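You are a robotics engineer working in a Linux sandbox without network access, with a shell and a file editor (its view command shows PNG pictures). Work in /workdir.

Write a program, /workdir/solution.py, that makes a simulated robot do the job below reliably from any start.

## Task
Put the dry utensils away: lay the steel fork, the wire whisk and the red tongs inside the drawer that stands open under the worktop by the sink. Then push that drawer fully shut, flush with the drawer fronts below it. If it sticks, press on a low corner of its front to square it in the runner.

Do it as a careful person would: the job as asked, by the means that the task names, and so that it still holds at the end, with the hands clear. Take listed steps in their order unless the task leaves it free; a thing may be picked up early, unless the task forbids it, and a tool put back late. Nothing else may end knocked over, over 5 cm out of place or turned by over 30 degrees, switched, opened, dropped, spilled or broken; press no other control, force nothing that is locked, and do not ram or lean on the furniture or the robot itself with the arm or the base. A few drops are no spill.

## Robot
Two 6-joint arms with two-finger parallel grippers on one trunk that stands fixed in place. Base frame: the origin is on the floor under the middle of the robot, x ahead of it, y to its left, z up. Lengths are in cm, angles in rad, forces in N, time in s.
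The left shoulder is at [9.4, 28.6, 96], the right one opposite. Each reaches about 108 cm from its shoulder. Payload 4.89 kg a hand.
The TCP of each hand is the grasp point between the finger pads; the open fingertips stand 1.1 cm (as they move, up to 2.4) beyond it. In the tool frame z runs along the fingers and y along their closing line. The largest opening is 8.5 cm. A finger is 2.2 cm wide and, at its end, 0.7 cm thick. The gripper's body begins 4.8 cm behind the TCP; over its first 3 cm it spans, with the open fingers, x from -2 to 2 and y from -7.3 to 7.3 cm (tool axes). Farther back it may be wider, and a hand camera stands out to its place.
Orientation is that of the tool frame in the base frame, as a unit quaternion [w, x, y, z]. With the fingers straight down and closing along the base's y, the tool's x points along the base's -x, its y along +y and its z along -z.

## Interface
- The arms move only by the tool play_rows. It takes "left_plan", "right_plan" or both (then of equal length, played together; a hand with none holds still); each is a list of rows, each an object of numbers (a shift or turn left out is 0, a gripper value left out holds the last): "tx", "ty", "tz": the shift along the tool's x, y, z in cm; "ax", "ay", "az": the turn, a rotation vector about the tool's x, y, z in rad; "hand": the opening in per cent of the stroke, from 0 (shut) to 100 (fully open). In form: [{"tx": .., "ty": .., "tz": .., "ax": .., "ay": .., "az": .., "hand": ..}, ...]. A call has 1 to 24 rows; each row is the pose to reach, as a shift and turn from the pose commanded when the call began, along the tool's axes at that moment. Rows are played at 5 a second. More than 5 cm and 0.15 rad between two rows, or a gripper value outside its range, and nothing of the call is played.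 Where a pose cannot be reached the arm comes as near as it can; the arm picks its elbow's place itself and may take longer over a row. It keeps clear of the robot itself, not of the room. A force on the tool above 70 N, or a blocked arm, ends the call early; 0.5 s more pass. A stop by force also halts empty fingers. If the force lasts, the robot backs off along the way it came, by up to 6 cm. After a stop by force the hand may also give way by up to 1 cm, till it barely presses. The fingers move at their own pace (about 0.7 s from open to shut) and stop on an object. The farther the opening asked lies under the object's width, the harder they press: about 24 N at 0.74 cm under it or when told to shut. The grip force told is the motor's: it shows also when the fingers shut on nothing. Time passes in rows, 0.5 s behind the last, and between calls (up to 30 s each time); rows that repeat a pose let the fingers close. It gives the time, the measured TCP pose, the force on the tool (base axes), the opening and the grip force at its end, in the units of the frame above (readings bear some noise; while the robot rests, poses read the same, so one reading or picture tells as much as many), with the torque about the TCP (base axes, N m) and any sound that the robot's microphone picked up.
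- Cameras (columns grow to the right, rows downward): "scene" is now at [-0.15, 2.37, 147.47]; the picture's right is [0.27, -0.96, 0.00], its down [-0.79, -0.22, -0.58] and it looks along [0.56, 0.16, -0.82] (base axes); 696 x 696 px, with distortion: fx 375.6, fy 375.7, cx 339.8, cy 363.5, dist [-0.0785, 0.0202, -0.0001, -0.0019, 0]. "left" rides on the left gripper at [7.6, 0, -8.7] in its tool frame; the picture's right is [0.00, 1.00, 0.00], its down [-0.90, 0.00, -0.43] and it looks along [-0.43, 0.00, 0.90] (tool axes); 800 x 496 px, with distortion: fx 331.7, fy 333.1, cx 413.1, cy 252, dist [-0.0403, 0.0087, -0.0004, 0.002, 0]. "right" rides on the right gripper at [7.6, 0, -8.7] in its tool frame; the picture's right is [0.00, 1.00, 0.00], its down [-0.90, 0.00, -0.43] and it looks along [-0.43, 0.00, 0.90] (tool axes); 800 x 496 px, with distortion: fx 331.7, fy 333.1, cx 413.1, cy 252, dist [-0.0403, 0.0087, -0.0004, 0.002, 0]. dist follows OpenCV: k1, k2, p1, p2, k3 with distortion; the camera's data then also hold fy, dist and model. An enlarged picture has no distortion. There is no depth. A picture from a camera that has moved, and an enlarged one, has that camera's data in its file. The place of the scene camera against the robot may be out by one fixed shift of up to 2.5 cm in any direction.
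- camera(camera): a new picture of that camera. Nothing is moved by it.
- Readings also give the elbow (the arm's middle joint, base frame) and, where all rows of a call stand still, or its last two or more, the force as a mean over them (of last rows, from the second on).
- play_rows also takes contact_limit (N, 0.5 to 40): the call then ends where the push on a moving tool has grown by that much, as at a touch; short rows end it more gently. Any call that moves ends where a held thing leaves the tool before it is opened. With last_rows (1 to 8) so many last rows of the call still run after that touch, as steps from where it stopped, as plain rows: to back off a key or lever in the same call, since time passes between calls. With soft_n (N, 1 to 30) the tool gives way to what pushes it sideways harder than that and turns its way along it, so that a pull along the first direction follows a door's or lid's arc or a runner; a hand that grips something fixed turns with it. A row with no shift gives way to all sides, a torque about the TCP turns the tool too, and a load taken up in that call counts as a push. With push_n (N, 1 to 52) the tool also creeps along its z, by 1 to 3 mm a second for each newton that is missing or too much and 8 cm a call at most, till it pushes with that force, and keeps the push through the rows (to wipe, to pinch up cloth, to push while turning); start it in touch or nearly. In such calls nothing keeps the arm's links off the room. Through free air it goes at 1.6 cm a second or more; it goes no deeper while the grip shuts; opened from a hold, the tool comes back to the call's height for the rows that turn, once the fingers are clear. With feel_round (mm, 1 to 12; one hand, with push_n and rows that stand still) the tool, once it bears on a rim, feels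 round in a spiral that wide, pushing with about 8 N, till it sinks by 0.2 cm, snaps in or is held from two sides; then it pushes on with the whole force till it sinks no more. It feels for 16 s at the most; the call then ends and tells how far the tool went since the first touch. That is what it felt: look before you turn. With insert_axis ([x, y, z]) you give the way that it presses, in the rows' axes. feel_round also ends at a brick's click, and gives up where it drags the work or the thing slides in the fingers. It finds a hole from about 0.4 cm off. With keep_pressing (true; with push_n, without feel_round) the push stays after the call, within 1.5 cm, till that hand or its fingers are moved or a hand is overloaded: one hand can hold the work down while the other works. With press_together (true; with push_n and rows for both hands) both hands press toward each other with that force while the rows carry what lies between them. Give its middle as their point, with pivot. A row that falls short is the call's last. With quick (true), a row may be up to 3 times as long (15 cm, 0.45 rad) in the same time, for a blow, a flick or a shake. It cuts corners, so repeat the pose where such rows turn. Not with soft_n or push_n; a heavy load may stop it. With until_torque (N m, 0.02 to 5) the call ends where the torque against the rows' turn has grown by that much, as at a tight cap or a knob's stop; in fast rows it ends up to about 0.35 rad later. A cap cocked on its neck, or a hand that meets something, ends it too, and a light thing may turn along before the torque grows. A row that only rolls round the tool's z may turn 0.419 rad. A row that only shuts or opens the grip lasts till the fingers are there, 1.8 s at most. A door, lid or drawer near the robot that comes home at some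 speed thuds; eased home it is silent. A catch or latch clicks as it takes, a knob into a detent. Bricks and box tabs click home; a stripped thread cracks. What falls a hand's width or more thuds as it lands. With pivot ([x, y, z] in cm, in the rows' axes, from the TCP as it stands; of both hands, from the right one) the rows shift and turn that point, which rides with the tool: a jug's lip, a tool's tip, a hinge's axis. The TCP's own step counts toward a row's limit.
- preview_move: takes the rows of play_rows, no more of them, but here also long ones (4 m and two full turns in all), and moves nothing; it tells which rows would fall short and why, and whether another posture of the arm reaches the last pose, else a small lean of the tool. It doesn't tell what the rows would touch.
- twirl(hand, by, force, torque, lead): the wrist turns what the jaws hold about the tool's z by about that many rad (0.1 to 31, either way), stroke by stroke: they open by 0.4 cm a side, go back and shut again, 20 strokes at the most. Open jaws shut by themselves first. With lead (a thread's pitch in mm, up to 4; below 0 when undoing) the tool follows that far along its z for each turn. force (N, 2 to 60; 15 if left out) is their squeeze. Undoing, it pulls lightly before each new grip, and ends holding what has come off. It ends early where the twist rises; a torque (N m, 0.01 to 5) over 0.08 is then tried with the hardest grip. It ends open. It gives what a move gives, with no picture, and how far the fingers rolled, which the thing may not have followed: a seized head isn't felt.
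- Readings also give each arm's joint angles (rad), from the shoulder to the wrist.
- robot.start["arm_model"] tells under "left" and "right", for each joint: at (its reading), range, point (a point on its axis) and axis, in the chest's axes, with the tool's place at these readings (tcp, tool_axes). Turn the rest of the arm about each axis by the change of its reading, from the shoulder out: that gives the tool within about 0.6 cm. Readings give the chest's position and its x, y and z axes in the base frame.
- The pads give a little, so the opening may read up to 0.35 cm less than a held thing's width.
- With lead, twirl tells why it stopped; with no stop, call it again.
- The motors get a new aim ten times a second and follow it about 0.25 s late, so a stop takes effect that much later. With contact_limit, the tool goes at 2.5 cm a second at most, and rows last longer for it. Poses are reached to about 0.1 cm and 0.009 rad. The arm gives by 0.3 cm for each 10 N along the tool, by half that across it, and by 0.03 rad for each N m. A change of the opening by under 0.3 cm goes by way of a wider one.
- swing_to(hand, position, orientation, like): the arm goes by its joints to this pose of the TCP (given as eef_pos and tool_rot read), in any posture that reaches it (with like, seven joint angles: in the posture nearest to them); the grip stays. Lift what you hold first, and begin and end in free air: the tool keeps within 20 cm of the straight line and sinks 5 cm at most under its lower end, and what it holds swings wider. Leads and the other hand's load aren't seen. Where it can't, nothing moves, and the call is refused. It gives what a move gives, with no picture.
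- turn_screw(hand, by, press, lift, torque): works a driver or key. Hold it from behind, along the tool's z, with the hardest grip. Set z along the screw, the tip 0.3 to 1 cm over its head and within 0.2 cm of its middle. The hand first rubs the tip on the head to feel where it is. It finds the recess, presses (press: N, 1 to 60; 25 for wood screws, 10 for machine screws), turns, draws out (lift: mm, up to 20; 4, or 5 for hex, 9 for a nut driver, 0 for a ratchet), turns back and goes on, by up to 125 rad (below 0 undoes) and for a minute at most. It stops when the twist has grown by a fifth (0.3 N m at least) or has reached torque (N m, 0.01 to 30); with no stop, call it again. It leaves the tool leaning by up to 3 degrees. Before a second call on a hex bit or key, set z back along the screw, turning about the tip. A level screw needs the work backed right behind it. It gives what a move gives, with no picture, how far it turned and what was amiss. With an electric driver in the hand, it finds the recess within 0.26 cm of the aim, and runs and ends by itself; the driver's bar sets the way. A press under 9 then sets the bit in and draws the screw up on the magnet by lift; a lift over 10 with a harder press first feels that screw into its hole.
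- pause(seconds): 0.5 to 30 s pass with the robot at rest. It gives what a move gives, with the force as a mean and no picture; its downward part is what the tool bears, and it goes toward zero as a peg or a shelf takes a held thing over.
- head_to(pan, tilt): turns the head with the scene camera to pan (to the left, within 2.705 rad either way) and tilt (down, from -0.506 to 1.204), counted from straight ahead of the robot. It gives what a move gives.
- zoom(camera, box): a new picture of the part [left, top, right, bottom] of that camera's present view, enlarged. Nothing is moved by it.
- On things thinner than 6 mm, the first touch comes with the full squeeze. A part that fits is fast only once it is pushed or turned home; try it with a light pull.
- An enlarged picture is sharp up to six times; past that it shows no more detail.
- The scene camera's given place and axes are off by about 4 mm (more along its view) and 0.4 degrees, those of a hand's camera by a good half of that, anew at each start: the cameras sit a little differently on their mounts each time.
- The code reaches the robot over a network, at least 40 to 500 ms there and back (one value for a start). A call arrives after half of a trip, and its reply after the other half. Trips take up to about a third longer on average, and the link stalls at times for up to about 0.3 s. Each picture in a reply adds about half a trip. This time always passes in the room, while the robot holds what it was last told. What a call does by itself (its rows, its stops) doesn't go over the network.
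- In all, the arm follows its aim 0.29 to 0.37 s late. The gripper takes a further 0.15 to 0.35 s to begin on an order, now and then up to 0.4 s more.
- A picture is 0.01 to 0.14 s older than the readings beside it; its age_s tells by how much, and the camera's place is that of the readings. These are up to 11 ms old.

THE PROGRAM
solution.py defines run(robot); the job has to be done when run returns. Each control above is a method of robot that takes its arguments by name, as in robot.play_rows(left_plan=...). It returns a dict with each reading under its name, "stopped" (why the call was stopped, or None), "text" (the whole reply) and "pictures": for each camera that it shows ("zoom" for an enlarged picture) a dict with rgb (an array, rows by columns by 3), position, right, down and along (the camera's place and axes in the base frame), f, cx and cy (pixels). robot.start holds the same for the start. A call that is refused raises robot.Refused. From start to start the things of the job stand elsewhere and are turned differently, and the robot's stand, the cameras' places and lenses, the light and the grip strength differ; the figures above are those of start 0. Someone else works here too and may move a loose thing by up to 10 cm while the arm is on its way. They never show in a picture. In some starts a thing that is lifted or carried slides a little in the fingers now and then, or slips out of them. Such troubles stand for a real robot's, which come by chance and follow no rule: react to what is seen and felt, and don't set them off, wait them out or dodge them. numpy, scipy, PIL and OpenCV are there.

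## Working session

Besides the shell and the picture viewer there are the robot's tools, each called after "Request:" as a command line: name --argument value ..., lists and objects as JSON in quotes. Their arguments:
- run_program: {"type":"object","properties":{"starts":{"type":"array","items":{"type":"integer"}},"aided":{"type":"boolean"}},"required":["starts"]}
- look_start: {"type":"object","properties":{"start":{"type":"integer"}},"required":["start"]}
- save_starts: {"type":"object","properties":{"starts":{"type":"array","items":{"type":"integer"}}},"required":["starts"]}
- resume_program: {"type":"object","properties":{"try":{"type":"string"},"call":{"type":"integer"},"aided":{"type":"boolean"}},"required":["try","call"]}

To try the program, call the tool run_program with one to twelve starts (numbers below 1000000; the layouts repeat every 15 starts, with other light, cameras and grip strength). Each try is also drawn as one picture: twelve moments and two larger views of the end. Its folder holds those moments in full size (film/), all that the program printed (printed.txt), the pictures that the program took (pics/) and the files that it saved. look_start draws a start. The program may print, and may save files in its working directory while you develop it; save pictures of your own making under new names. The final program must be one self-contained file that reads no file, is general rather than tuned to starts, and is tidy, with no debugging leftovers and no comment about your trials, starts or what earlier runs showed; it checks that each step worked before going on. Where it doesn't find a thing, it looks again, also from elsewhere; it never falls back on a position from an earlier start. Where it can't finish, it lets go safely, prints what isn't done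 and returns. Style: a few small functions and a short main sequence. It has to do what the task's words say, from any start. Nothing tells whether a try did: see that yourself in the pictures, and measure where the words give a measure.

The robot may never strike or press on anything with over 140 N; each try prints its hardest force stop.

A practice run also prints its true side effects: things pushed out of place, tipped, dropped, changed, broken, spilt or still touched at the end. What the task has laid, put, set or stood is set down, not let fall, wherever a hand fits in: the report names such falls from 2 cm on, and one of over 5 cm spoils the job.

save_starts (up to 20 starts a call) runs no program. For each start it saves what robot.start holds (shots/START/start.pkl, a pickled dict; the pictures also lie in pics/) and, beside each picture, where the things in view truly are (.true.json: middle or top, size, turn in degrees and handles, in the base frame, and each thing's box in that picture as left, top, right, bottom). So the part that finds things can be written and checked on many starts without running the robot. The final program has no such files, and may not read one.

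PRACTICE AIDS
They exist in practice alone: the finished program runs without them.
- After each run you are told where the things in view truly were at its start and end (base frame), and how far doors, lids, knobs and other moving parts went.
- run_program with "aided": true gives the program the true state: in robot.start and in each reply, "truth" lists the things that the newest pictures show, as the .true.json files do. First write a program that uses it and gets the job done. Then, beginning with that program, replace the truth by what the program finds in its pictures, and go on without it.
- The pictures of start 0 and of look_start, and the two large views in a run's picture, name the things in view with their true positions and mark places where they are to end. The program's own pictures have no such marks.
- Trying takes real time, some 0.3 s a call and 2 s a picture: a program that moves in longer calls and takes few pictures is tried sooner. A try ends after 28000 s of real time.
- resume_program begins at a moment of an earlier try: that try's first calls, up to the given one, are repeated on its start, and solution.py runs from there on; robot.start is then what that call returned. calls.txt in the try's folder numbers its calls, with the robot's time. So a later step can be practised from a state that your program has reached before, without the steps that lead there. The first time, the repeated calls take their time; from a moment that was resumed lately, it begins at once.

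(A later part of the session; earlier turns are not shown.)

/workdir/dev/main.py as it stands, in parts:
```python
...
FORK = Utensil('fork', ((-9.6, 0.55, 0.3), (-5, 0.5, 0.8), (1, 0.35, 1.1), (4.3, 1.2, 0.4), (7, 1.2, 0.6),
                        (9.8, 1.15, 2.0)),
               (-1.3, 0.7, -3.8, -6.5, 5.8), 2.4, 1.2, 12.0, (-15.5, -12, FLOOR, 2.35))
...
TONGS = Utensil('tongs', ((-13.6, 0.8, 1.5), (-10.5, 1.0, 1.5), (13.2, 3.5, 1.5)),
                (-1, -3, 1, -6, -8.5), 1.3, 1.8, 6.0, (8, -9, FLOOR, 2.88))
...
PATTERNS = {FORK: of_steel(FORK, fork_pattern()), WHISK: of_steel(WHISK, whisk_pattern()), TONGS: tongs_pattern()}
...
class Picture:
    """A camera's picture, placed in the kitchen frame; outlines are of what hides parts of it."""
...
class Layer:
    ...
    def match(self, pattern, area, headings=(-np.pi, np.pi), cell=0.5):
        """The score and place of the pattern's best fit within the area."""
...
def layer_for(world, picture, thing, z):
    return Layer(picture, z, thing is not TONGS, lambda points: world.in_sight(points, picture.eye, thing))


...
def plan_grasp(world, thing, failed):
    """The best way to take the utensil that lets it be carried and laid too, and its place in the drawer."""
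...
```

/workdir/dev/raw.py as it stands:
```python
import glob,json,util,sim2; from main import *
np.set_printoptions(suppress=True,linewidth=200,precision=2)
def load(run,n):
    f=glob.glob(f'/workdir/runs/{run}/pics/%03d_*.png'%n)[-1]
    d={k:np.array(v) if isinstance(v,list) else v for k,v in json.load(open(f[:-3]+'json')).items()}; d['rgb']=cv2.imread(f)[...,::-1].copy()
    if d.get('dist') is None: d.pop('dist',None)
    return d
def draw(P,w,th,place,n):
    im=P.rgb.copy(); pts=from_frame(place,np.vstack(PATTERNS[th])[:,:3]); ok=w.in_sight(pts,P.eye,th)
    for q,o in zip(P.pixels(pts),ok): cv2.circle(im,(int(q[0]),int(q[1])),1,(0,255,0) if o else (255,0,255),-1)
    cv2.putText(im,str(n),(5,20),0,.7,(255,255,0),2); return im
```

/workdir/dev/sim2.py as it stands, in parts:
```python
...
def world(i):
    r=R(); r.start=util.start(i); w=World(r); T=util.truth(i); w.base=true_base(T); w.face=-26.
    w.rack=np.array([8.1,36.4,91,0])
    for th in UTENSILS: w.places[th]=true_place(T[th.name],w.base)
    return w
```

View /tmp/o.png

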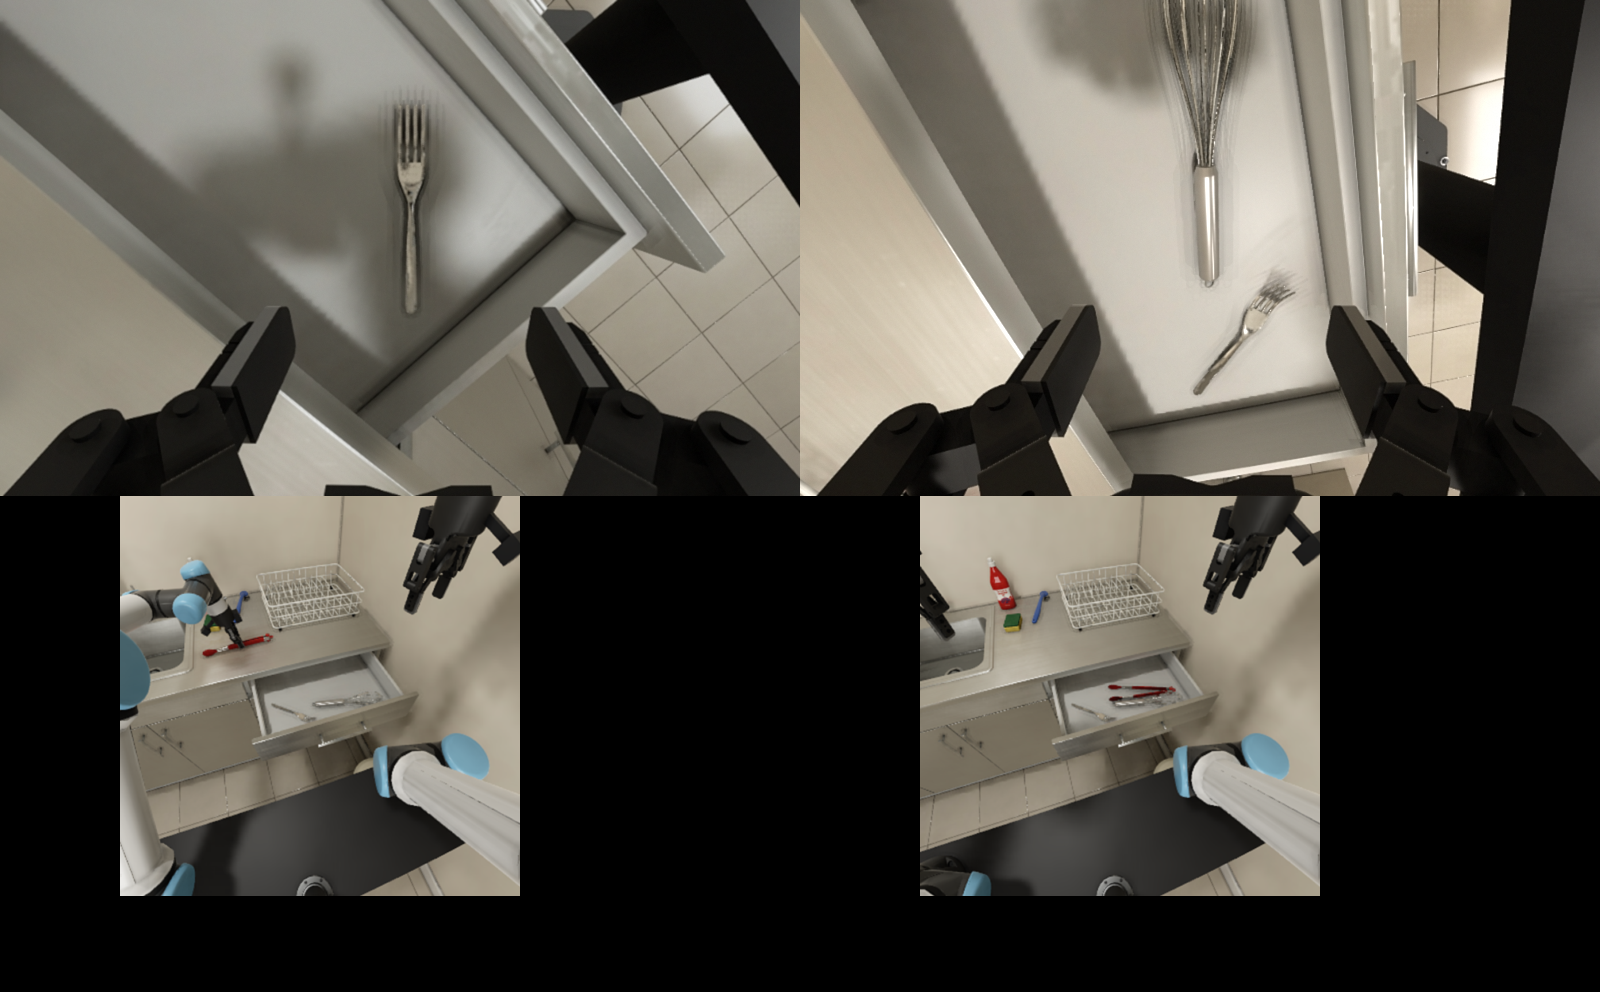

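Request:
run_program --starts '[1032,1033,1034,2012,2013,2016,2018,2021,2022,2023,2024,2026]'

```text
start 1032: the program ran to its end; ended at 208 s after 95 calls; force stops 0; side effects: none; picture: runs/028_start1032/film.png
truly, at the start (base frame, cm): fork middle [76.5, 2.4, 92.1], turned 56.0 degrees; top sink drawer inside top [54.9, -28.9, 76.8], turned -90.0 degrees; whisk middle [65.2, -33.8, 93.7], turned -72.0 degrees; tongs middle [60.8, 5.8, 92.5], turned -92.0 degrees; top sink drawer middle [48.3, -28.9, 78.7], slid to 30.0 (shut 0.0, open 47.5)
truly, at the end (base frame, cm): fork middle [71.8, -15.0, 77.8], turned 45.0 degrees; whisk middle [68.8, -37.0, 79.4], turned -105.0 degrees; tongs middle [73.0, -36.5, 78.2], turned 76.0 degrees; top sink drawer middle [78.3, -28.9, 78.7], slid to -0.0 (shut 0.0, open 47.5); second sink drawer middle [78.3, -28.9, 64.1], slid to -0.0 (shut 0.0, open 47.5)
truly, parts that move: top sink drawer slides from 0 (shut) to 475 (open) mm: 300 at the start, -0 to 300 on the way, -0 at the end; second sink drawer slides from 0 (shut) to 475 (open) mm: 0 at the start, 0 to 0 on the way, -0 at the end; third sink drawer slides from 0 (shut) to 475 (open) mm: 0 at the start, 0 to 0 on the way, 0 at the end
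The drawer is shut.

start 1033: the program ran to its end; ended at 226 s after 103 calls; force stops 0; side effects: none; picture: runs/028_start1033/film.png
truly, at the start (base frame, cm): fork middle [85.0, 3.1, 92.1], turned 98.0 degrees; top sink drawer inside top [59.9, -23.9, 76.8], turned -90.0 degrees; whisk middle [72.2, -33.1, 93.7], turned 88.0 degrees; tongs middle [71.4, -0.5, 92.5], turned 101.0 degrees; top sink drawer middle [53.3, -23.9, 78.7], slid to 30.0 (shut 0.0, open 47.5)
truly, at the end (base frame, cm): fork middle [77.0, -10.4, 77.8], turned 45.0 degrees; whisk middle [74.3, -32.2, 79.4], turned -104.0 degrees; tongs middle [78.3, -31.7, 78.2], turned 75.0 degrees; top sink drawer middle [83.3, -23.9, 78.7], slid to -0.0 (shut 0.0, open 47.5); second sink drawer middle [83.3, -23.9, 64.1], slid to -0.0 (shut 0.0, open 47.5)
truly, parts that move: top sink drawer slides from 0 (shut) to 475 (open) mm: 300 at the start, -0 to 300 on the way, -0 at the end; second sink drawer slides from 0 (shut) to 475 (open) mm: 0 at the start, 0 to 0 on the way, -0 at the end
The drawer is shut.

start 1034: the program ran to its end; ended at 220 s after 107 calls; force stops 0; side effects: none; picture: runs/028_start1034/film.png
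truly, at the start (base frame, cm): fork middle [82.8, 22.1, 92.1], turned -52.0 degrees; top sink drawer inside top [87.5, -9.9, 76.8], turned -45.0 degrees; whisk middle [100.5, -10.7, 93.7], turned -48.0 degrees; tongs middle [73.8, 10.5, 92.5], turned -49.0 degrees; top sink drawer middle [82.8, -14.6, 78.7], slid to 30.0 (shut 0.0, open 47.5)
truly, at the end (base frame, cm): fork middle [89.7, 12.7, 77.8], turned -74.0 degrees; whisk middle [104.1, -5.8, 79.2], turned -63.0 degrees; tongs middle [107.4, -3.3, 78.2], turned 120.0 degrees; top sink drawer middle [104.0, 6.6, 78.7], slid to -0.0 (shut 0.0, open 47.5); second sink drawer middle [104.0, 6.6, 64.1], slid to -0.0 (shut 0.0, open 47.5)
truly, parts that move: top sink drawer slides from 0 (shut) to 475 (open) mm: 300 at the start, 0 to 300 on the way, -0 at the end; second sink drawer slides from 0 (shut) to 475 (open) mm: 0 at the start, 0 to 0 on the way, -0 at the end; third sink drawer slides from 0 (shut) to 475 (open) mm: 0 at the start, 0 to 0 on the way, 0 at the end
The drawer is shut.

start 2012: the program ran to its end; ended at 468 s after 233 calls; force stops 0; side effects: none; picture: runs/028_start2012/film.png
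truly, at the start (base frame, cm): fork middle [77.4, 28.1, 92.1], turned -42.0 degrees; top sink drawer inside top [80.4, -2.8, 76.8], turned -45.0 degrees; whisk middle [94.5, -9.0, 93.7], turned -67.0 degrees; tongs middle [67.0, 28.6, 92.5], turned 129.0 degrees; top sink drawer middle [75.7, -7.5, 78.7], slid to 30.0 (shut 0.0, open 47.5)
truly, at the end (base frame, cm): fork middle [82.9, 19.0, 77.8], turned 90.0 degrees; whisk middle [97.0, 1.9, 79.2], turned -62.0 degrees; tongs middle [98.9, 5.1, 78.2], turned 120.0 degrees; top sink drawer middle [97.0, 13.7, 78.7], slid to -0.0 (shut 0.0, open 47.5); second sink drawer middle [97.0, 13.7, 64.1], slid to -0.0 (shut 0.0, open 47.5)
truly, parts that move: top sink drawer slides from 0 (shut) to 475 (open) mm: 300 at the start, 0 to 300 on the way, -0 at the end; second sink drawer slides from 0 (shut) to 475 (open) mm: 0 at the start, 0 to 0 on the way, -0 at the end; third sink drawer slides from 0 (shut) to 475 (open) mm: 0 at the start, 0 to 0 on the way, 0 at the end
Looking again, because the left hand was held up: stopped in row 8 (left hand): the held thing left the tool; the commanded pose is now the measured one.
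Looking again, because a finger met something beside the fork.
Looking again, because a finger met something beside the fork.
Looking again, because a finger met something beside the fork.
Looking again, because a finger met something beside the fork.
Looking again, because a finger met something beside the fork.
Looking again, because a finger met something beside the fork.
Looking again, because a finger met something beside the fork.
Looking again, because a finger met something beside the fork.
The drawer is shut.

start 2013: the program ran to its end; ended at 200 s after 109 calls; force stops 0; side effects: none; picture: runs/028_start2013/film.png
truly, at the start (base frame, cm): fork middle [86.5, -4.9, 92.1], turned 70.0 degrees; top sink drawer inside top [64.9, -28.9, 76.8], turned -90.0 degrees; whisk middle [72.7, -41.7, 93.7], turned -71.0 degrees; tongs middle [76.2, -1.0, 92.5], turned 90.0 degrees; top sink drawer middle [58.2, -28.9, 78.7], slid to 30.0 (shut 0.0, open 47.5)
truly, at the end (base frame, cm): fork middle [81.6, -14.7, 77.8], turned 45.0 degrees; whisk middle [78.8, -36.7, 79.4], turned -106.0 degrees; tongs middle [83.3, -35.8, 78.2], turned 75.0 degrees; top sink drawer middle [88.2, -28.9, 78.7], slid to -0.0 (shut 0.0, open 47.5); second sink drawer middle [88.2, -28.9, 64.1], slid to -0.0 (shut 0.0, open 47.5)
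truly, parts that move: top sink drawer slides from 0 (shut) to 475 (open) mm: 300 at the start, -0 to 300 on the way, -0 at the end; second sink drawer slides from 0 (shut) to 475 (open) mm: 0 at the start, 0 to 0 on the way, -0 at the end; third sink drawer slides from 0 (shut) to 475 (open) mm: 0 at the start, 0 to 0 on the way, 0 at the end
Looking again, because the whisk slipped out.
The drawer is shut.

start 2016: the program ran to its end; ended at 356 s after 182 calls; force stops 0; side effects: none; picture: runs/028_start2016/film.png
truly, at the start (base frame, cm): fork middle [88.8, 2.2, 92.1], turned 98.0 degrees; top sink drawer inside top [69.9, -23.9, 76.8], turned -90.0 degrees; whisk middle [73.5, -31.6, 93.7], turned -75.0 degrees; tongs middle [74.8, 11.7, 92.7], turned -114.0 degrees; top sink drawer middle [63.3, -23.9, 78.7], slid to 30.0 (shut 0.0, open 47.5)
truly, at the end (base frame, cm): fork middle [56.9, -11.9, 77.6], turned 67.0 degrees; top sink drawer inside top [69.9, -23.9, 76.8], turned -90.0 degrees; whisk middle [53.9, -31.7, 79.4], turned -105.0 degrees; tongs middle [58.4, -30.8, 78.2], turned 74.0 degrees; top sink drawer middle [63.3, -23.9, 78.7], slid to 29.99 (shut 0.0, open 47.5)
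truly, parts that move: top sink drawer slides from 0 (shut) to 475 (open) mm: 300 at the start, 299.9 to 300 on the way, 299.9 at the end; second sink drawer slides from 0 (shut) to 475 (open) mm: 0 at the start, 0 to 0 on the way, 0 at the end
Looking again, because the fork moved between the fingers.
Looking again, because the fork could not be seen at the same place again.
Looking again, because the fork did not come down in the hand.
Not done: laying the fork in the drawer.
Not done: shutting the drawer.

start 2018: the program ran to its end; ended at 225 s after 105 calls; force stops 0; side effects: none; picture: runs/028_start2018/film.png
truly, at the start (base frame, cm): fork middle [82.0, 3.0, 92.1], turned -90.0 degrees; top sink drawer inside top [59.9, -23.9, 76.8], turned -90.0 degrees; whisk middle [73.1, -35.4, 93.7], turned -94.0 degrees; tongs middle [73.7, 4.4, 92.5], turned 94.0 degrees; top sink drawer middle [53.3, -23.9, 78.7], slid to 30.0 (shut 0.0, open 47.5)
truly, at the end (base frame, cm): fork middle [76.7, -9.5, 77.8], turned -134.0 degrees; whisk middle [74.4, -31.9, 79.2], turned -107.0 degrees; tongs middle [78.1, -30.9, 78.2], turned 75.0 degrees; top sink drawer middle [83.3, -23.9, 78.7], slid to -0.0 (shut 0.0, open 47.5); second sink drawer middle [83.3, -23.9, 64.1], slid to -0.0 (shut 0.0, open 47.5)
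truly, parts that move: top sink drawer slides from 0 (shut) to 475 (open) mm: 300 at the start, -0 to 300 on the way, -0 at the end; second sink drawer slides from 0 (shut) to 475 (open) mm: 0 at the start, 0 to 0 on the way, -0 at the end
The drawer is shut.

start 2021: the program ran to its end; ended at 188 s after 89 calls; force stops 0; side effects: none; picture: runs/028_start2021/film.png
truly, at the start (base frame, cm): fork middle [51.9, 48.1, 92.1], turned -56.0 degrees; top sink drawer inside top [59.2, 11.3, 76.8], turned -45.0 degrees; whisk middle [68.9, 12.7, 93.7], turned -66.0 degrees; tongs middle [46.4, 31.6, 92.3], turned -13.0 degrees; top sink drawer middle [54.5, 6.6, 78.7], slid to 30.0 (shut 0.0, open 47.5); sponge middle [58.0, 62.2, 92.6]; dish brush middle [74.2, 60.1, 93.0], turned 25.0 degrees; dish rack middle [89.8, 30.4, 97.3], turned -45.0 degrees; washing-up liquid middle [69.3, 76.4, 102.2], turned -45.0 degrees
truly, at the end (base frame, cm): fork middle [60.9, 33.6, 77.8], turned -74.0 degrees; whisk middle [74.6, 15.7, 79.4], turned -60.0 degrees; tongs middle [76.9, 19.4, 78.2], turned 119.0 degrees; top sink drawer middle [75.7, 27.9, 78.7], slid to -0.0 (shut 0.0, open 47.5); second sink drawer middle [75.7, 27.9, 64.1], slid to -0.0 (shut 0.0, open 47.5)
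truly, parts that move: top sink drawer slides from 0 (shut) to 475 (open) mm: 300 at the start, -0 to 300 on the way, -0 at the end; second sink drawer slides from 0 (shut) to 475 (open) mm: 0 at the start, 0 to 0 on the way, -0 at the end; third sink drawer slides from 0 (shut) to 475 (open) mm: 0 at the start, 0 to 0 on the way, 0 at the end
The drawer is shut.

start 2022: the program ran to its end; ended at 210 s after 102 calls; force stops 0; side effects: none; picture: runs/028_start2022/film.png
truly, at the start (base frame, cm): fork middle [76.5, 2.4, 92.1], turned 56.0 degrees; top sink drawer inside top [54.9, -28.9, 76.8], turned -90.0 degrees; whisk middle [65.2, -33.8, 93.7], turned -72.0 degrees; tongs middle [60.8, 5.8, 92.5], turned -92.0 degrees; top sink drawer middle [48.3, -28.9, 78.7], slid to 30.0 (shut 0.0, open 47.5)
truly, at the end (base frame, cm): fork middle [72.1, -15.7, 77.8], turned 45.0 degrees; whisk middle [68.8, -37.6, 79.4], turned -106.0 degrees; tongs middle [73.7, -36.1, 78.2], turned 74.0 degrees; top sink drawer middle [78.3, -28.9, 78.7], slid to -0.0 (shut 0.0, open 47.5); second sink drawer middle [78.3, -28.9, 64.1], slid to -0.0 (shut 0.0, open 47.5)
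truly, parts that move: top sink drawer slides from 0 (shut) to 475 (open) mm: 300 at the start, 0 to 300 on the way, -0 at the end; second sink drawer slides from 0 (shut) to 475 (open) mm: 0 at the start, 0 to 0 on the way, -0 at the end; third sink drawer slides from 0 (shut) to 475 (open) mm: 0 at the start, 0 to 0 on the way, 0 at the end
The drawer is shut.

start 2023: the program ran to its end; ended at 230 s after 121 calls; force stops 0; side effects: none; picture: runs/028_start2023/film.png
truly, at the start (base frame, cm): fork middle [85.0, 3.1, 92.1], turned 98.0 degrees; top sink drawer inside top [59.9, -23.9, 76.8], turned -90.0 degrees; whisk middle [72.2, -33.1, 93.7], turned 88.0 degrees; tongs middle [71.4, -0.5, 92.5], turned 101.0 degrees; top sink drawer middle [53.3, -23.9, 78.7], slid to 30.0 (shut 0.0, open 47.5)
truly, at the end (base frame, cm): fork middle [76.7, -10.0, 77.8], turned 45.0 degrees; whisk middle [74.5, -32.4, 78.9], turned -109.0 degrees; tongs middle [78.0, -31.2, 78.2], turned 75.0 degrees; top sink drawer middle [83.3, -23.9, 78.7], slid to -0.0 (shut 0.0, open 47.5); second sink drawer middle [83.3, -23.9, 64.1], slid to -0.0 (shut 0.0, open 47.5)
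truly, parts that move: top sink drawer slides from 0 (shut) to 475 (open) mm: 300 at the start, -0 to 300 on the way, -0 at the end; second sink drawer slides from 0 (shut) to 475 (open) mm: 0 at the start, 0 to 0 on the way, -0 at the end
Looking again, because the right hand was held up: stopped in row 3 (right hand): the held thing left the tool; the commanded pose is now the measured one.
Looking again, because the whisk moved between the fingers.
The drawer is shut.

start 2024: the program ran to its end; ended at 236 s after 125 calls; force stops 0; side effects: none; picture: runs/028_start2024/film.png
truly, at the start (base frame, cm): fork middle [82.8, 22.1, 92.1], turned -52.0 degrees; top sink drawer inside top [87.5, -9.9, 76.8], turned -45.0 degrees; whisk middle [100.5, -10.7, 93.7], turned -48.0 degrees; tongs middle [73.8, 10.5, 92.5], turned -49.0 degrees; top sink drawer middle [82.8, -14.6, 78.7], slid to 30.0 (shut 0.0, open 47.5)
truly, at the end (base frame, cm): fork middle [89.6, 12.4, 77.8], turned -75.0 degrees; whisk middle [103.6, -6.9, 79.2], turned -64.0 degrees; tongs middle [107.2, -3.5, 78.2], turned 120.0 degrees; top sink drawer middle [104.0, 6.6, 78.7], slid to -0.0 (shut 0.0, open 47.5); second sink drawer middle [104.0, 6.6, 64.1], slid to -0.0 (shut 0.0, open 47.5)
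truly, parts that move: top sink drawer slides from 0 (shut) to 475 (open) mm: 300 at the start, 0 to 300 on the way, -0 at the end; second sink drawer slides from 0 (shut) to 475 (open) mm: 0 at the start, 0 to 0 on the way, -0 at the end; third sink drawer slides from 0 (shut) to 475 (open) mm: 0 at the start, 0 to 0 on the way, 0 at the end
Looking again, because the whisk slipped out.
The drawer is shut.

start 2026: the program ran to its end; ended at 223 s after 107 calls; force stops 0; side effects: none; picture: runs/028_start2026/film.png
truly, at the start (base frame, cm): fork middle [72.1, 32.1, 92.1], turned 130.0 degrees; top sink drawer inside top [80.4, -2.8, 76.8], turned -45.0 degrees; whisk middle [88.6, 0.8, 93.7], turned 138.0 degrees; tongs middle [59.0, 25.9, 92.5], turned 123.0 degrees; top sink drawer middle [75.7, -7.5, 78.7], slid to 30.0 (shut 0.0, open 47.5); sponge middle [79.2, 48.1, 92.6]; dish brush middle [95.5, 46.0, 93.0], turned 25.0 degrees; dish rack middle [111.0, 16.3, 97.3], turned -45.0 degrees
truly, at the end (base frame, cm): fork middle [82.3, 18.7, 77.8], turned 90.0 degrees; top sink drawer middle [97.0, 13.7, 78.7], slid to -0.0 (shut 0.0, open 47.5); second sink drawer middle [97.0, 13.7, 64.1], slid to -0.0 (shut 0.0, open 47.5)
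truly, parts that move: top sink drawer slides from 0 (shut) to 475 (open) mm: 300 at the start, -0 to 300 on the way, -0 at the end; second sink drawer slides from 0 (shut) to 475 (open) mm: 0 at the start, 0 to 0 on the way, -0 at the end; third sink drawer slides from 0 (shut) to 475 (open) mm: 0 at the start, 0 to 0 on the way, 0 at the end
The drawer is shut.
```

```bash
cd /workdir/dev; for r in 2016 2012; do ls ../runs/028_start$r/pics/*.png | xargs -n1 basename | sed 's/.png//' | tr '\n' ' '; echo; done; cat > pics.py <<'E'
import sys,glob,cv2,util,numpy as np
run=sys.argv[1]; ims=[]
for n in sys.argv[2].split(','):
    f=glob.glob(f'/workdir/runs/{run}/pics/%03d_*.png'%int(n))[-1]
    im=cv2.imread(f); s=min(640/im.shape[1],400/im.shape[0]); im=cv2.resize(im,None,fx=s,fy=s,interpolation=cv2.INTER_AREA)
    o=np.zeros((400,640,3),np.uint8); o[:im.shape[0],:im.shape[1]]=im; cv2.putText(o,n,(5,20),0,.7,(255,0,255),2); ims.append(o)
while len(ims)%3: ims.append(ims[0]*0)
cv2.imwrite('/tmp/o.png',np.vstack([np.hstack(ims[k:k+3]) for k in range(0,len(ims),3)]))
E
```

```text
000_left 000_right 000_scene 003_scene 006_zoom 010_zoom 013_zoom 017_zoom 020_left 023_left 028_left 033_zoom 038_zoom 042_zoom 045_zoom 049_left 053_left 060_left 067_zoom 072_zoom 076_zoom 078_zoom 082_left 086_left 093_left 108_zoom 110_zoom 112_zoom 115_zoom 117_zoom 122_zoom 125_zoom 127_zoom 130_zoom 133_zoom 135_zoom 137_zoom 141_right 144_right 149_right 161_right 164_right 167_right 171_right 185_right 187_zoom 189_zoom 191_zoom 194_zoom 196_zoom 199_zoom 201_zoom 203_zoom 207_zoom 210_zoom 213_zoom 215_zoom 
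000_left 000_right 000_scene 003_scene 006_zoom 009_zoom 011_zoom 015_zoom 018_left 021_left 026_left 036_zoom 038_zoom 041_left 044_left 053_zoom 056_zoom 059_left 062_left 071_zoom 074_zoom 076_zoom 079_zoom 084_left 088_left 096_zoom 099_zoom 102_right 105_right 112_zoom 115_zoom 121_left 124_left 131_zoom 133_zoom 137_right 140_right 147_zoom 150_zoom 153_left 156_left 164_zoom 166_zoom 169_left 172_left 180_zoom 182_zoom 185_left 188_left 192_left 206_left 210_right 213_right 220_right 232_right 235_left 239_left 243_left 255_left 
```

```bash
cd /workdir/dev; python pics.py 028_start2016 20,23,28,49,53,60,82,86,93,108,122,161
```

```text
(no output)
```

View /tmp/o.png

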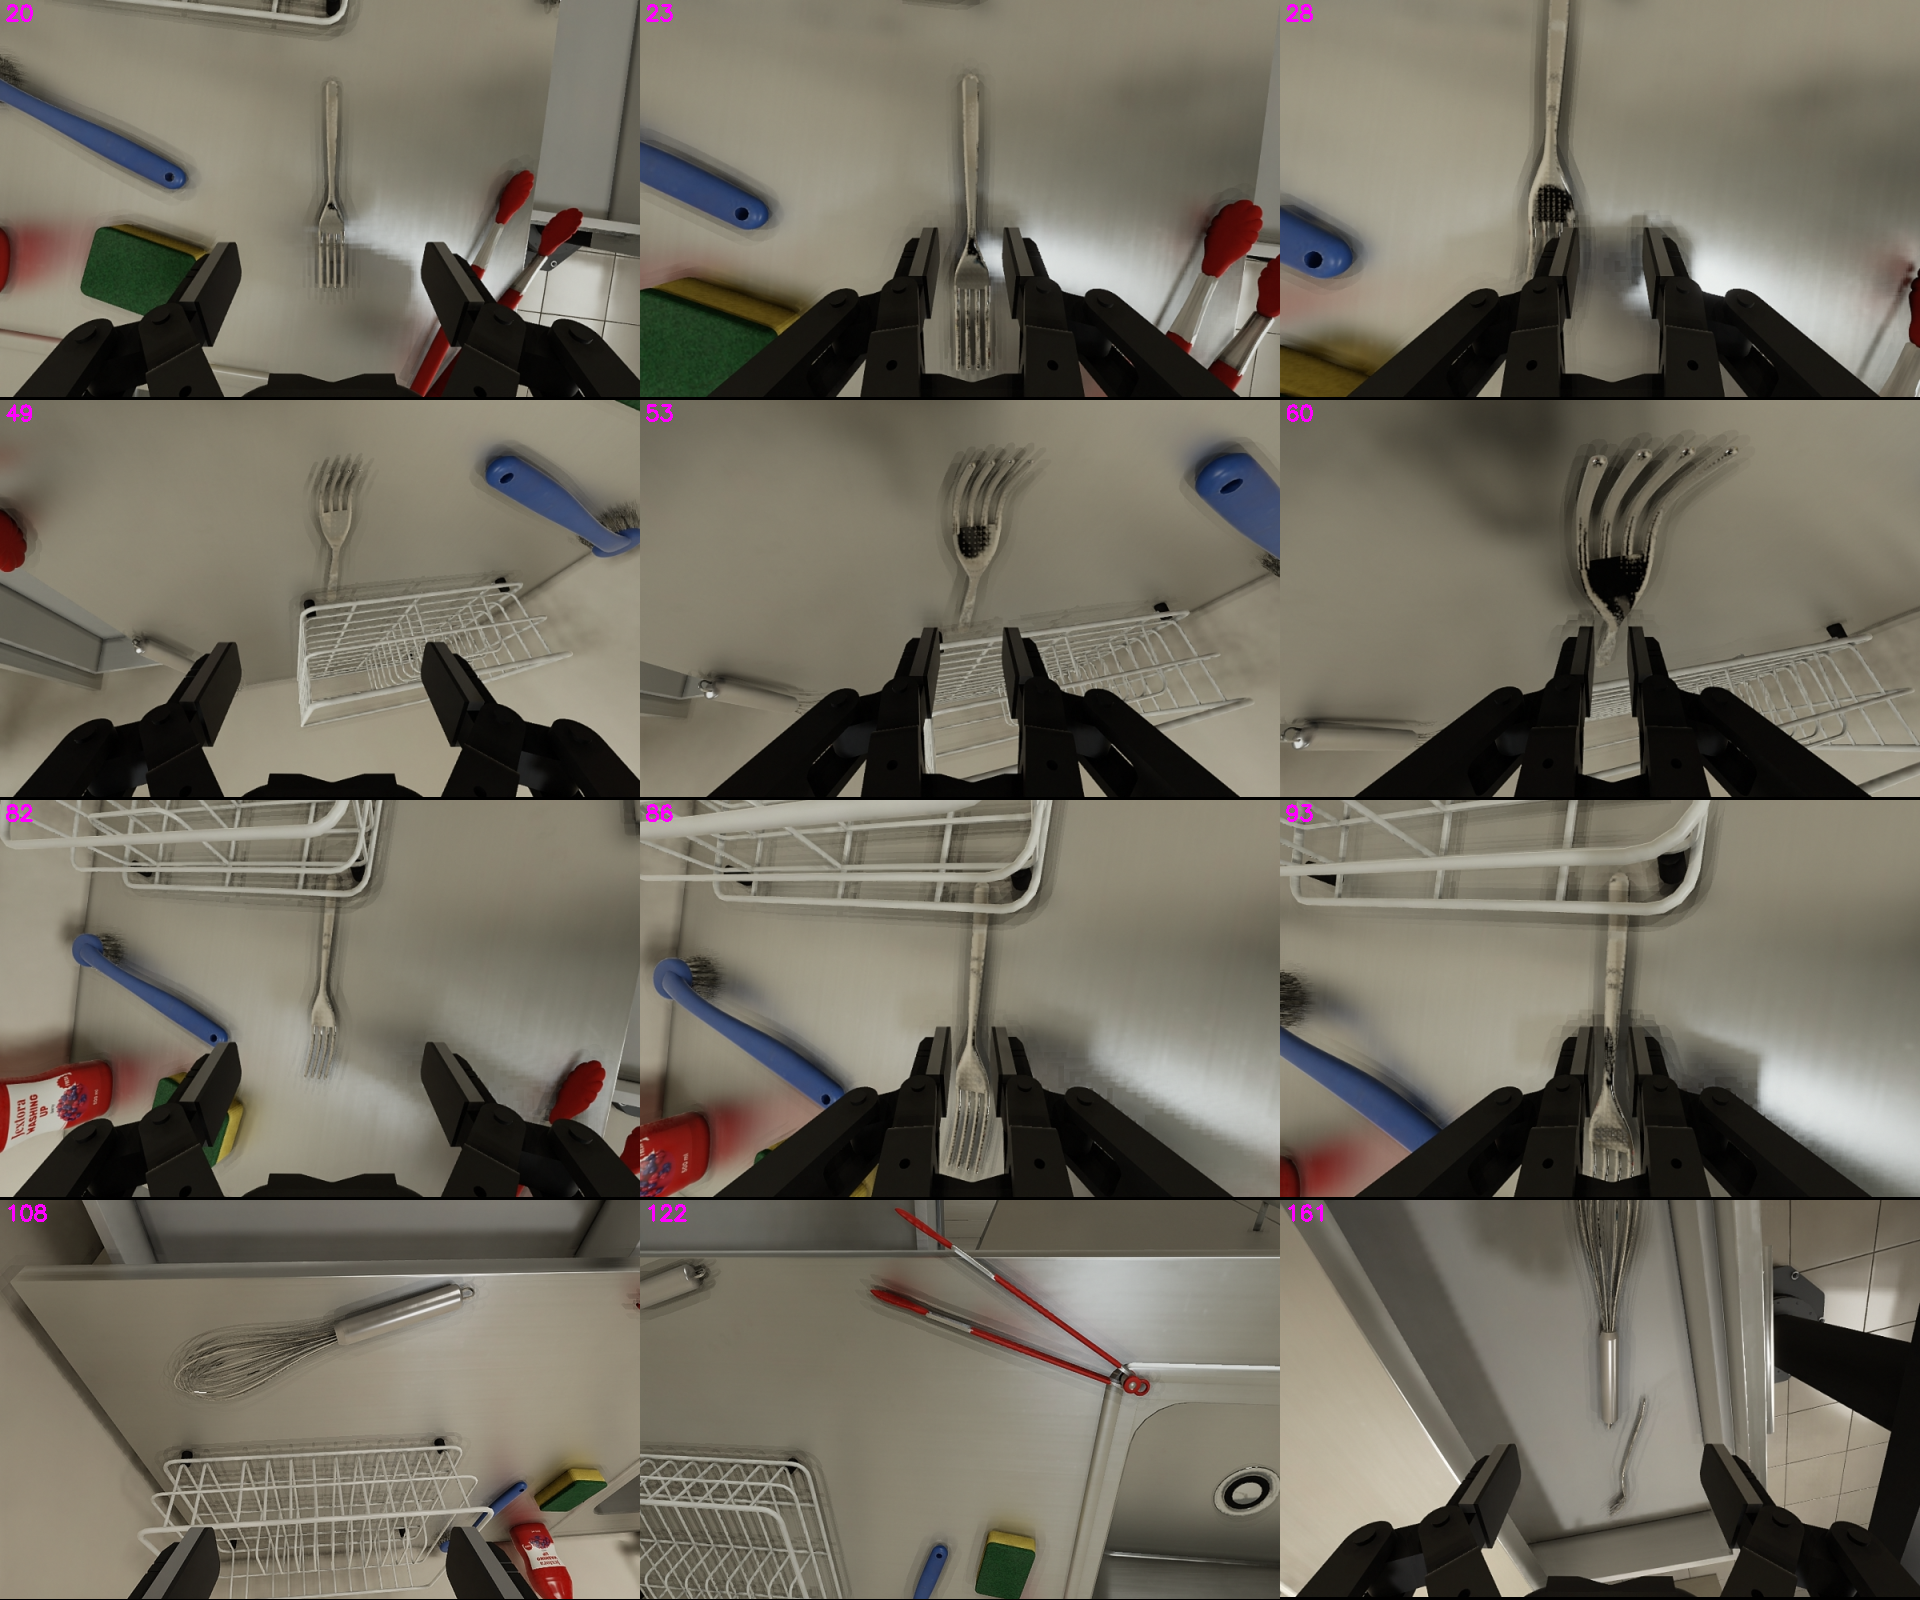

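```bash
cd /workdir/dev; python pics.py 028_start2012 26,41,44,62,88,105,124,156,188; sed -n 80,100p ../runs/028_start2016/calls.txt | tr '\n' ';'
```

```text
80 170.1 s play_rows;81 171.7 s play_rows;82 173.2 s play_rows;83 175.1 s play_rows;84 179.3 s play_rows;85 181.4 s play_rows;86 181.5 s zoom;87 184.4 s play_rows;88 184.5 s zoom;89 186.6 s play_rows;90 186.7 s zoom;91 189.6 s play_rows;92 189.7 s zoom;93 192.6 s play_rows;94 192.6 s zoom;95 195.8 s play_rows;96 198.5 s play_rows;97 200.0 s play_rows;98 200.1 s zoom;99 203.2 s play_rows;100 206.4 s play_rows;
```

View /tmp/o.png

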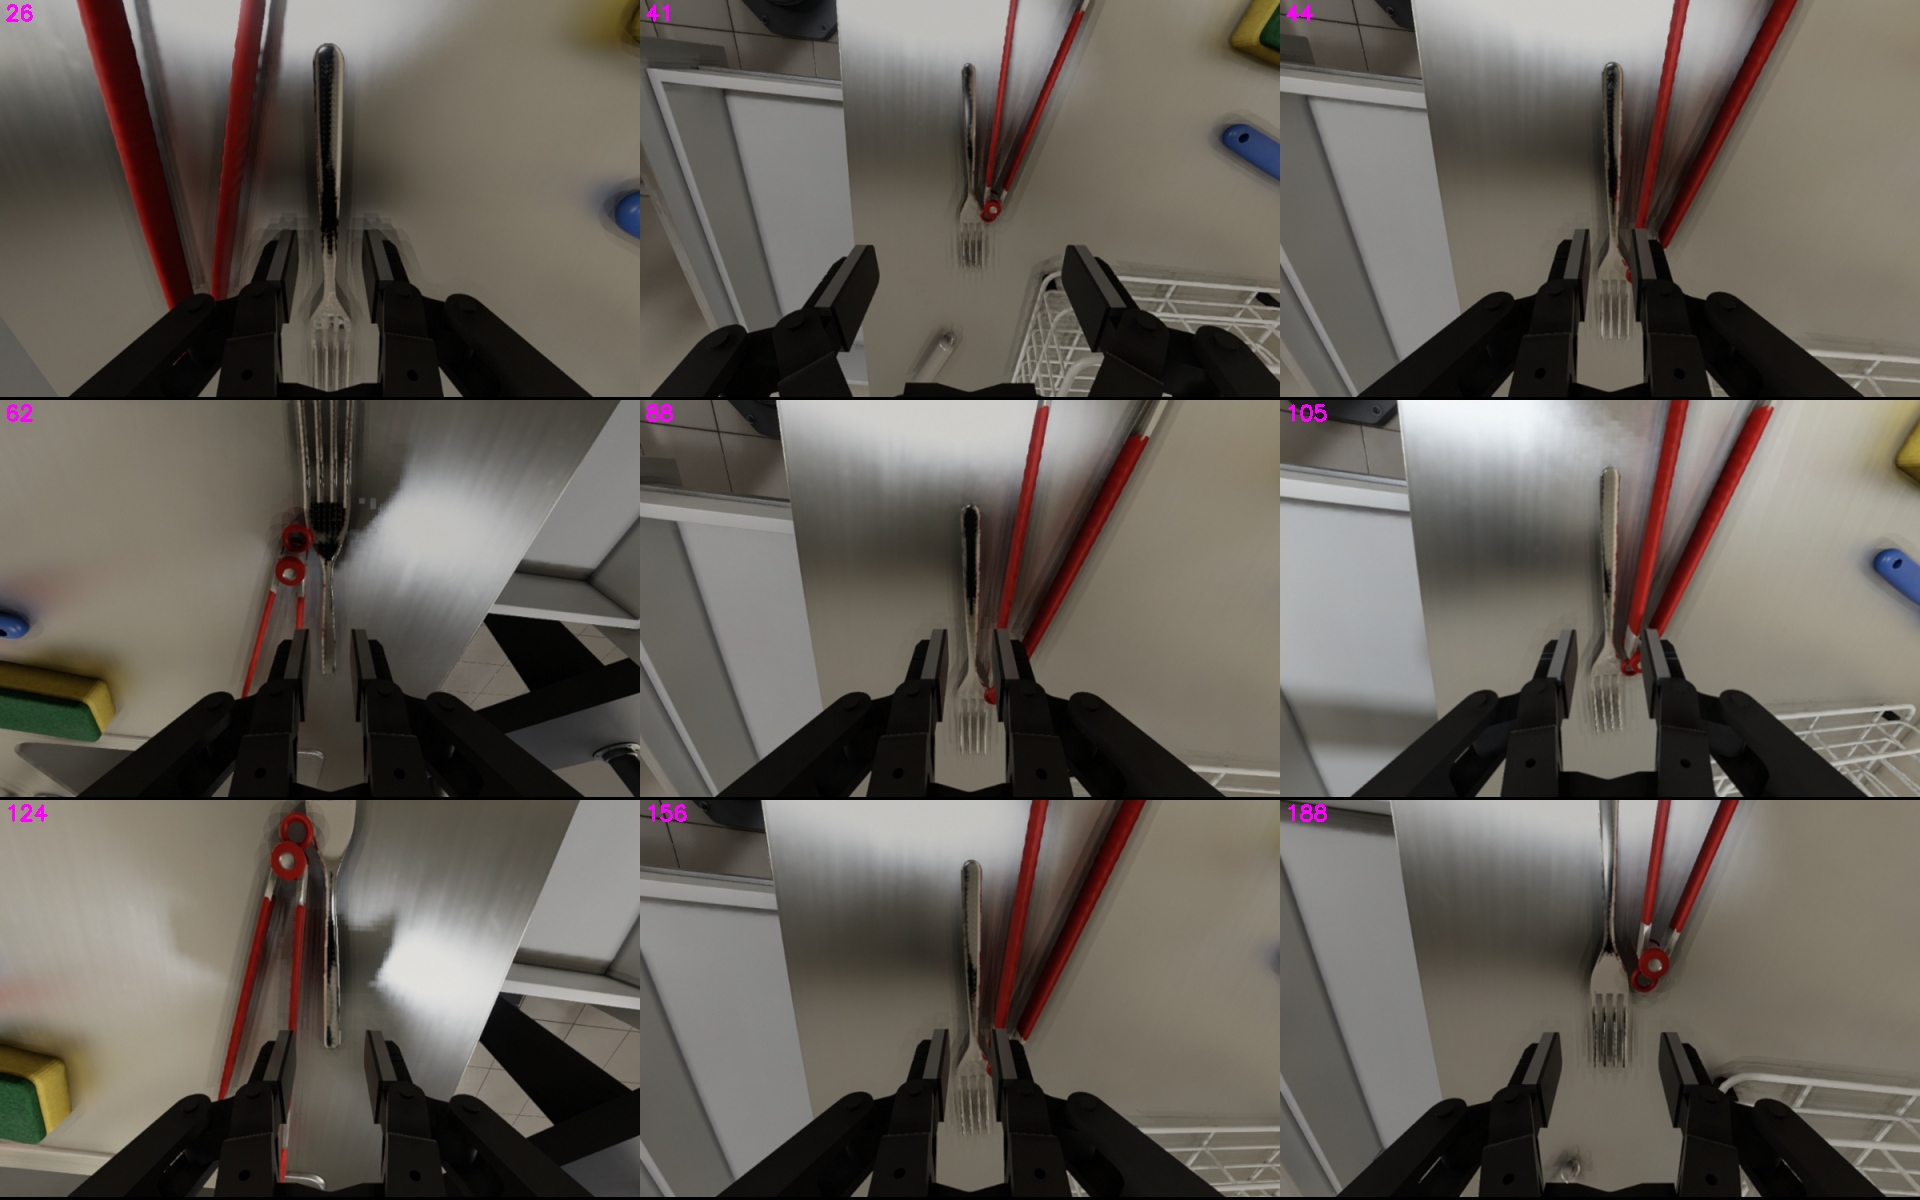

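```bash
cd /workdir/dev; export OMP_NUM_THREADS=1 OPENBLAS_NUM_THREADS=1; cat > t32.py <<'E'
from raw import *
w=sim2.world(2); T0=w.places[TONGS].copy(); print('true start',T0,w.places[FORK])
for n in (11,15,18,36,38,41,44,53,56):
    P=Picture(load('028_start2012',n),w.base); out=[]
    for th in (TONGS,FORK):
        s,p=layer_for(w,P,th,91).match(PATTERNS[th],(-50,-10,0,30)); out.append('%s %.2f %s'%(th.name,s,p*[1,1,1,57.3]))
        if th is FORK and n==41: F=p
    print(n,*out)
w.places[FORK]=F
g,goal=plan_grasp(w,FORK,[]); print(g.arm.side,g.grip,g.flip,g.pitch,g.roll,g.opening)
E
python t32.py
```

```text
true start [-31.59  15.46  91.     3.04] [-24.04  20.97  91.     0.05]
11 tongs 0.40 [-26.92  14.6   91.   -24.2 ] fork 0.42 [-28.32  19.1   91.     2.05]
15 tongs 1.00 [-31.02  15.34  91.   174.31] fork 0.98 [-24.12  21.29  91.     1.66]
18 tongs 0.37 [-30.68  15.33  91.   173.74] fork 0.94 [-23.95  20.99  91.     3.14]
36 tongs 0.24 [-29.46  15.    91.   175.86] fork 0.45 [-20.62  11.88  91.     8.22]
38 tongs 1.01 [-31.12  15.33  91.   174.31] fork 0.83 [-20.69  11.93  91.     6.68]
41 tongs 0.36 [-31.08  15.33  91.   174.89] fork 0.91 [-21.21  11.83  91.     8.48]
44 tongs 0.37 [-31.53  15.32  91.   174.86] fork 0.87 [-20.88  12.    91.     8.48]
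53 tongs 0.24 [-29.37  14.91  91.   175.97] fork 0.44 [-20.89  11.83  91.     8.48]
56 tongs 0.99 [-31.07  15.39  91.   174.31] fork 0.85 [-21.11  11.93  91.     8.3 ]
left -1.3 0 0.0 0.0 2.0149999999999997
```

```bash
cd /workdir; sed -n 64,86p runs/028_start2016/calls.txt | tr '\n' ';'; cat > solution.py <<'E'
import numpy as np
from scipy.spatial.transform import Rotation
def show(r):
    w,x,y,z=r['left_tool_rot']; A=Rotation.from_quat([x,y,z,w]).as_matrix()
    print('t %.1f pos %s z-axis %s y-axis %s width %.2f gripf %.1f force %s stopped %s'%(r['clock'],r['left_eef_pos'],A[:,2].round(2),A[:,1].round(2),r['left_grip_width'],r['left_gripper_force'],r['left_force'],r.get('stopped')),[l for l in r['text'].split('\n') if 'heard' in l])
def run(robot):
    show(robot.pause(seconds=0.5))
    robot.zoom(camera='left',box=[260,150,560,420])
E
```

```text
64 137.8 s play_rows;65 137.9 s camera;66 140.5 s play_rows;67 141.8 s play_rows;68 141.9 s camera;69 143.1 s play_rows;70 145.7 s play_rows;71 146.7 s play_rows;72 148.2 s play_rows;73 149.2 s play_rows;74 149.3 s camera;75 151.1 s play_rows;76 153.3 s play_rows;77 156.4 s play_rows;78 158.7 s play_rows;79 168.4 s play_rows;80 170.1 s play_rows;81 171.7 s play_rows;82 173.2 s play_rows;83 175.1 s play_rows;84 179.3 s play_rows;85 181.4 s play_rows;86 181.5 s zoom;
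```

Request:
resume_program --try "028_start2016" --call 75

```text
start 2016: the program ran to its end; ended at 152 s after 2 calls; force stops 0; side effects: fork is still touched; picture: runs/029_start2016/film.png
truly, at the start (base frame, cm): fork middle [88.8, 2.2, 92.1], turned 98.0 degrees; top sink drawer inside top [69.9, -23.9, 76.8], turned -90.0 degrees; whisk middle [73.5, -31.6, 93.7], turned -75.0 degrees; tongs middle [74.8, 11.7, 92.7], turned -114.0 degrees; top sink drawer middle [63.3, -23.9, 78.7], slid to 30.0 (shut 0.0, open 47.5)
truly, at the end (base frame, cm): fork middle [92.7, -4.7, 92.1], turned 99.0 degrees; top sink drawer inside top [69.9, -23.9, 76.8], turned -90.0 degrees; whisk middle [73.5, -31.6, 93.7], turned -75.0 degrees; tongs middle [74.8, 11.7, 92.7], turned -114.0 degrees; top sink drawer middle [63.3, -23.9, 78.7], slid to 30.0 (shut 0.0, open 47.5); sponge middle [105.0, 13.0, 92.6]; dish brush middle [115.0, 0.0, 93.0], turned -20.0 degrees; dish rack middle [105.0, -32.0, 97.3], turned -90.0 degrees; second sink drawer middle [93.3, -23.9, 64.1], slid to 0.0 (shut 0.0, open 47.5); washing-up liquid middle [123.0, 15.0, 102.2], turned -90.0 degrees
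truly, parts that move: top sink drawer slides from 0 (shut) to 475 (open) mm: 300 at the start, 300 to 300 on the way, 300 at the end; second sink drawer slides from 0 (shut) to 475 (open) mm: 0 at the start, 0 to 0 on the way, 0 at the end
t 152.1 pos [92.02, -4.6, 94.12] z-axis [ 0.32 -0.39 -0.86] y-axis [-0.95 -0.13 -0.3 ] width 0.72 gripf 24.8 force [-0.5, 0.0, 0.2] stopped None []
```

Request:
resume_program --try "028_start2016" --call 79

```text
start 2016: the program ran to its end; ended at 167 s after 2 calls; force stops 0; side effects: fork was dropped, not set down; fork was let fall 10 cm into its place; picture: runs/030_start2016/film.png
truly, at the start (base frame, cm): fork middle [88.8, 2.2, 92.1], turned 98.0 degrees; top sink drawer inside top [69.9, -23.9, 76.8], turned -90.0 degrees; whisk middle [73.5, -31.6, 93.7], turned -75.0 degrees; tongs middle [74.8, 11.7, 92.7], turned -114.0 degrees; top sink drawer middle [63.3, -23.9, 78.7], slid to 30.0 (shut 0.0, open 47.5)
truly, at the end (base frame, cm): fork middle [62.4, -10.4, 76.9], turned 45.0 degrees; top sink drawer inside top [69.9, -23.9, 76.8], turned -90.0 degrees; whisk middle [73.5, -31.6, 93.7], turned -75.0 degrees; tongs middle [74.8, 11.7, 92.7], turned -114.0 degrees; top sink drawer middle [63.3, -23.9, 78.7], slid to 30.0 (shut 0.0, open 47.5)
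truly, parts that move: top sink drawer slides from 0 (shut) to 475 (open) mm: 300 at the start, 300 to 300 on the way, 300 at the end; second sink drawer slides from 0 (shut) to 475 (open) mm: 0 at the start, 0 to 0 on the way, 0 at the end
t 167.3 pos [56.32, -11.98, 89.92] z-axis [-0.2  -0.36 -0.91] y-axis [-0.87  0.49 -0.  ] width 0.00 gripf 20.2 force [-0.2, 0.7, 0.7] stopped None []
```

Request:
resume_program --try "028_start2016" --call 80

```text
start 2016: the program ran to its end; ended at 172 s after 2 calls; force stops 0; side effects: fork was dropped, not set down; fork was let fall 11 cm into its place; picture: runs/031_start2016/film.png
truly, at the start (base frame, cm): fork middle [88.8, 2.2, 92.1], turned 98.0 degrees; top sink drawer inside top [69.9, -23.9, 76.8], turned -90.0 degrees; whisk middle [73.5, -31.6, 93.7], turned -75.0 degrees; tongs middle [74.8, 11.7, 92.7], turned -114.0 degrees; top sink drawer middle [63.3, -23.9, 78.7], slid to 30.0 (shut 0.0, open 47.5)
truly, at the end (base frame, cm): fork middle [76.6, -1.0, 91.9], turned 92.0 degrees; top sink drawer inside top [69.9, -23.9, 76.8], turned -90.0 degrees; whisk middle [73.5, -31.6, 93.7], turned -75.0 degrees; top sink drawer middle [63.3, -23.9, 78.7], slid to 30.0 (shut 0.0, open 47.5); second sink drawer middle [93.3, -23.9, 64.1], slid to 0.0 (shut 0.0, open 47.5)
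truly, parts that move: top sink drawer slides from 0 (shut) to 475 (open) mm: 300 at the start, 300 to 300 on the way, 300 at the end; second sink drawer slides from 0 (shut) to 475 (open) mm: 0 at the start, 0 to 0 on the way, 0 at the end
t 171.9 pos [59.83, -13.07, 79.42] z-axis [-0.16 -0.37 -0.92] y-axis [-0.9   0.44 -0.02] width 0.00 gripf 20.1 force [-0.3, 0.3, -0.5] stopped None []
```

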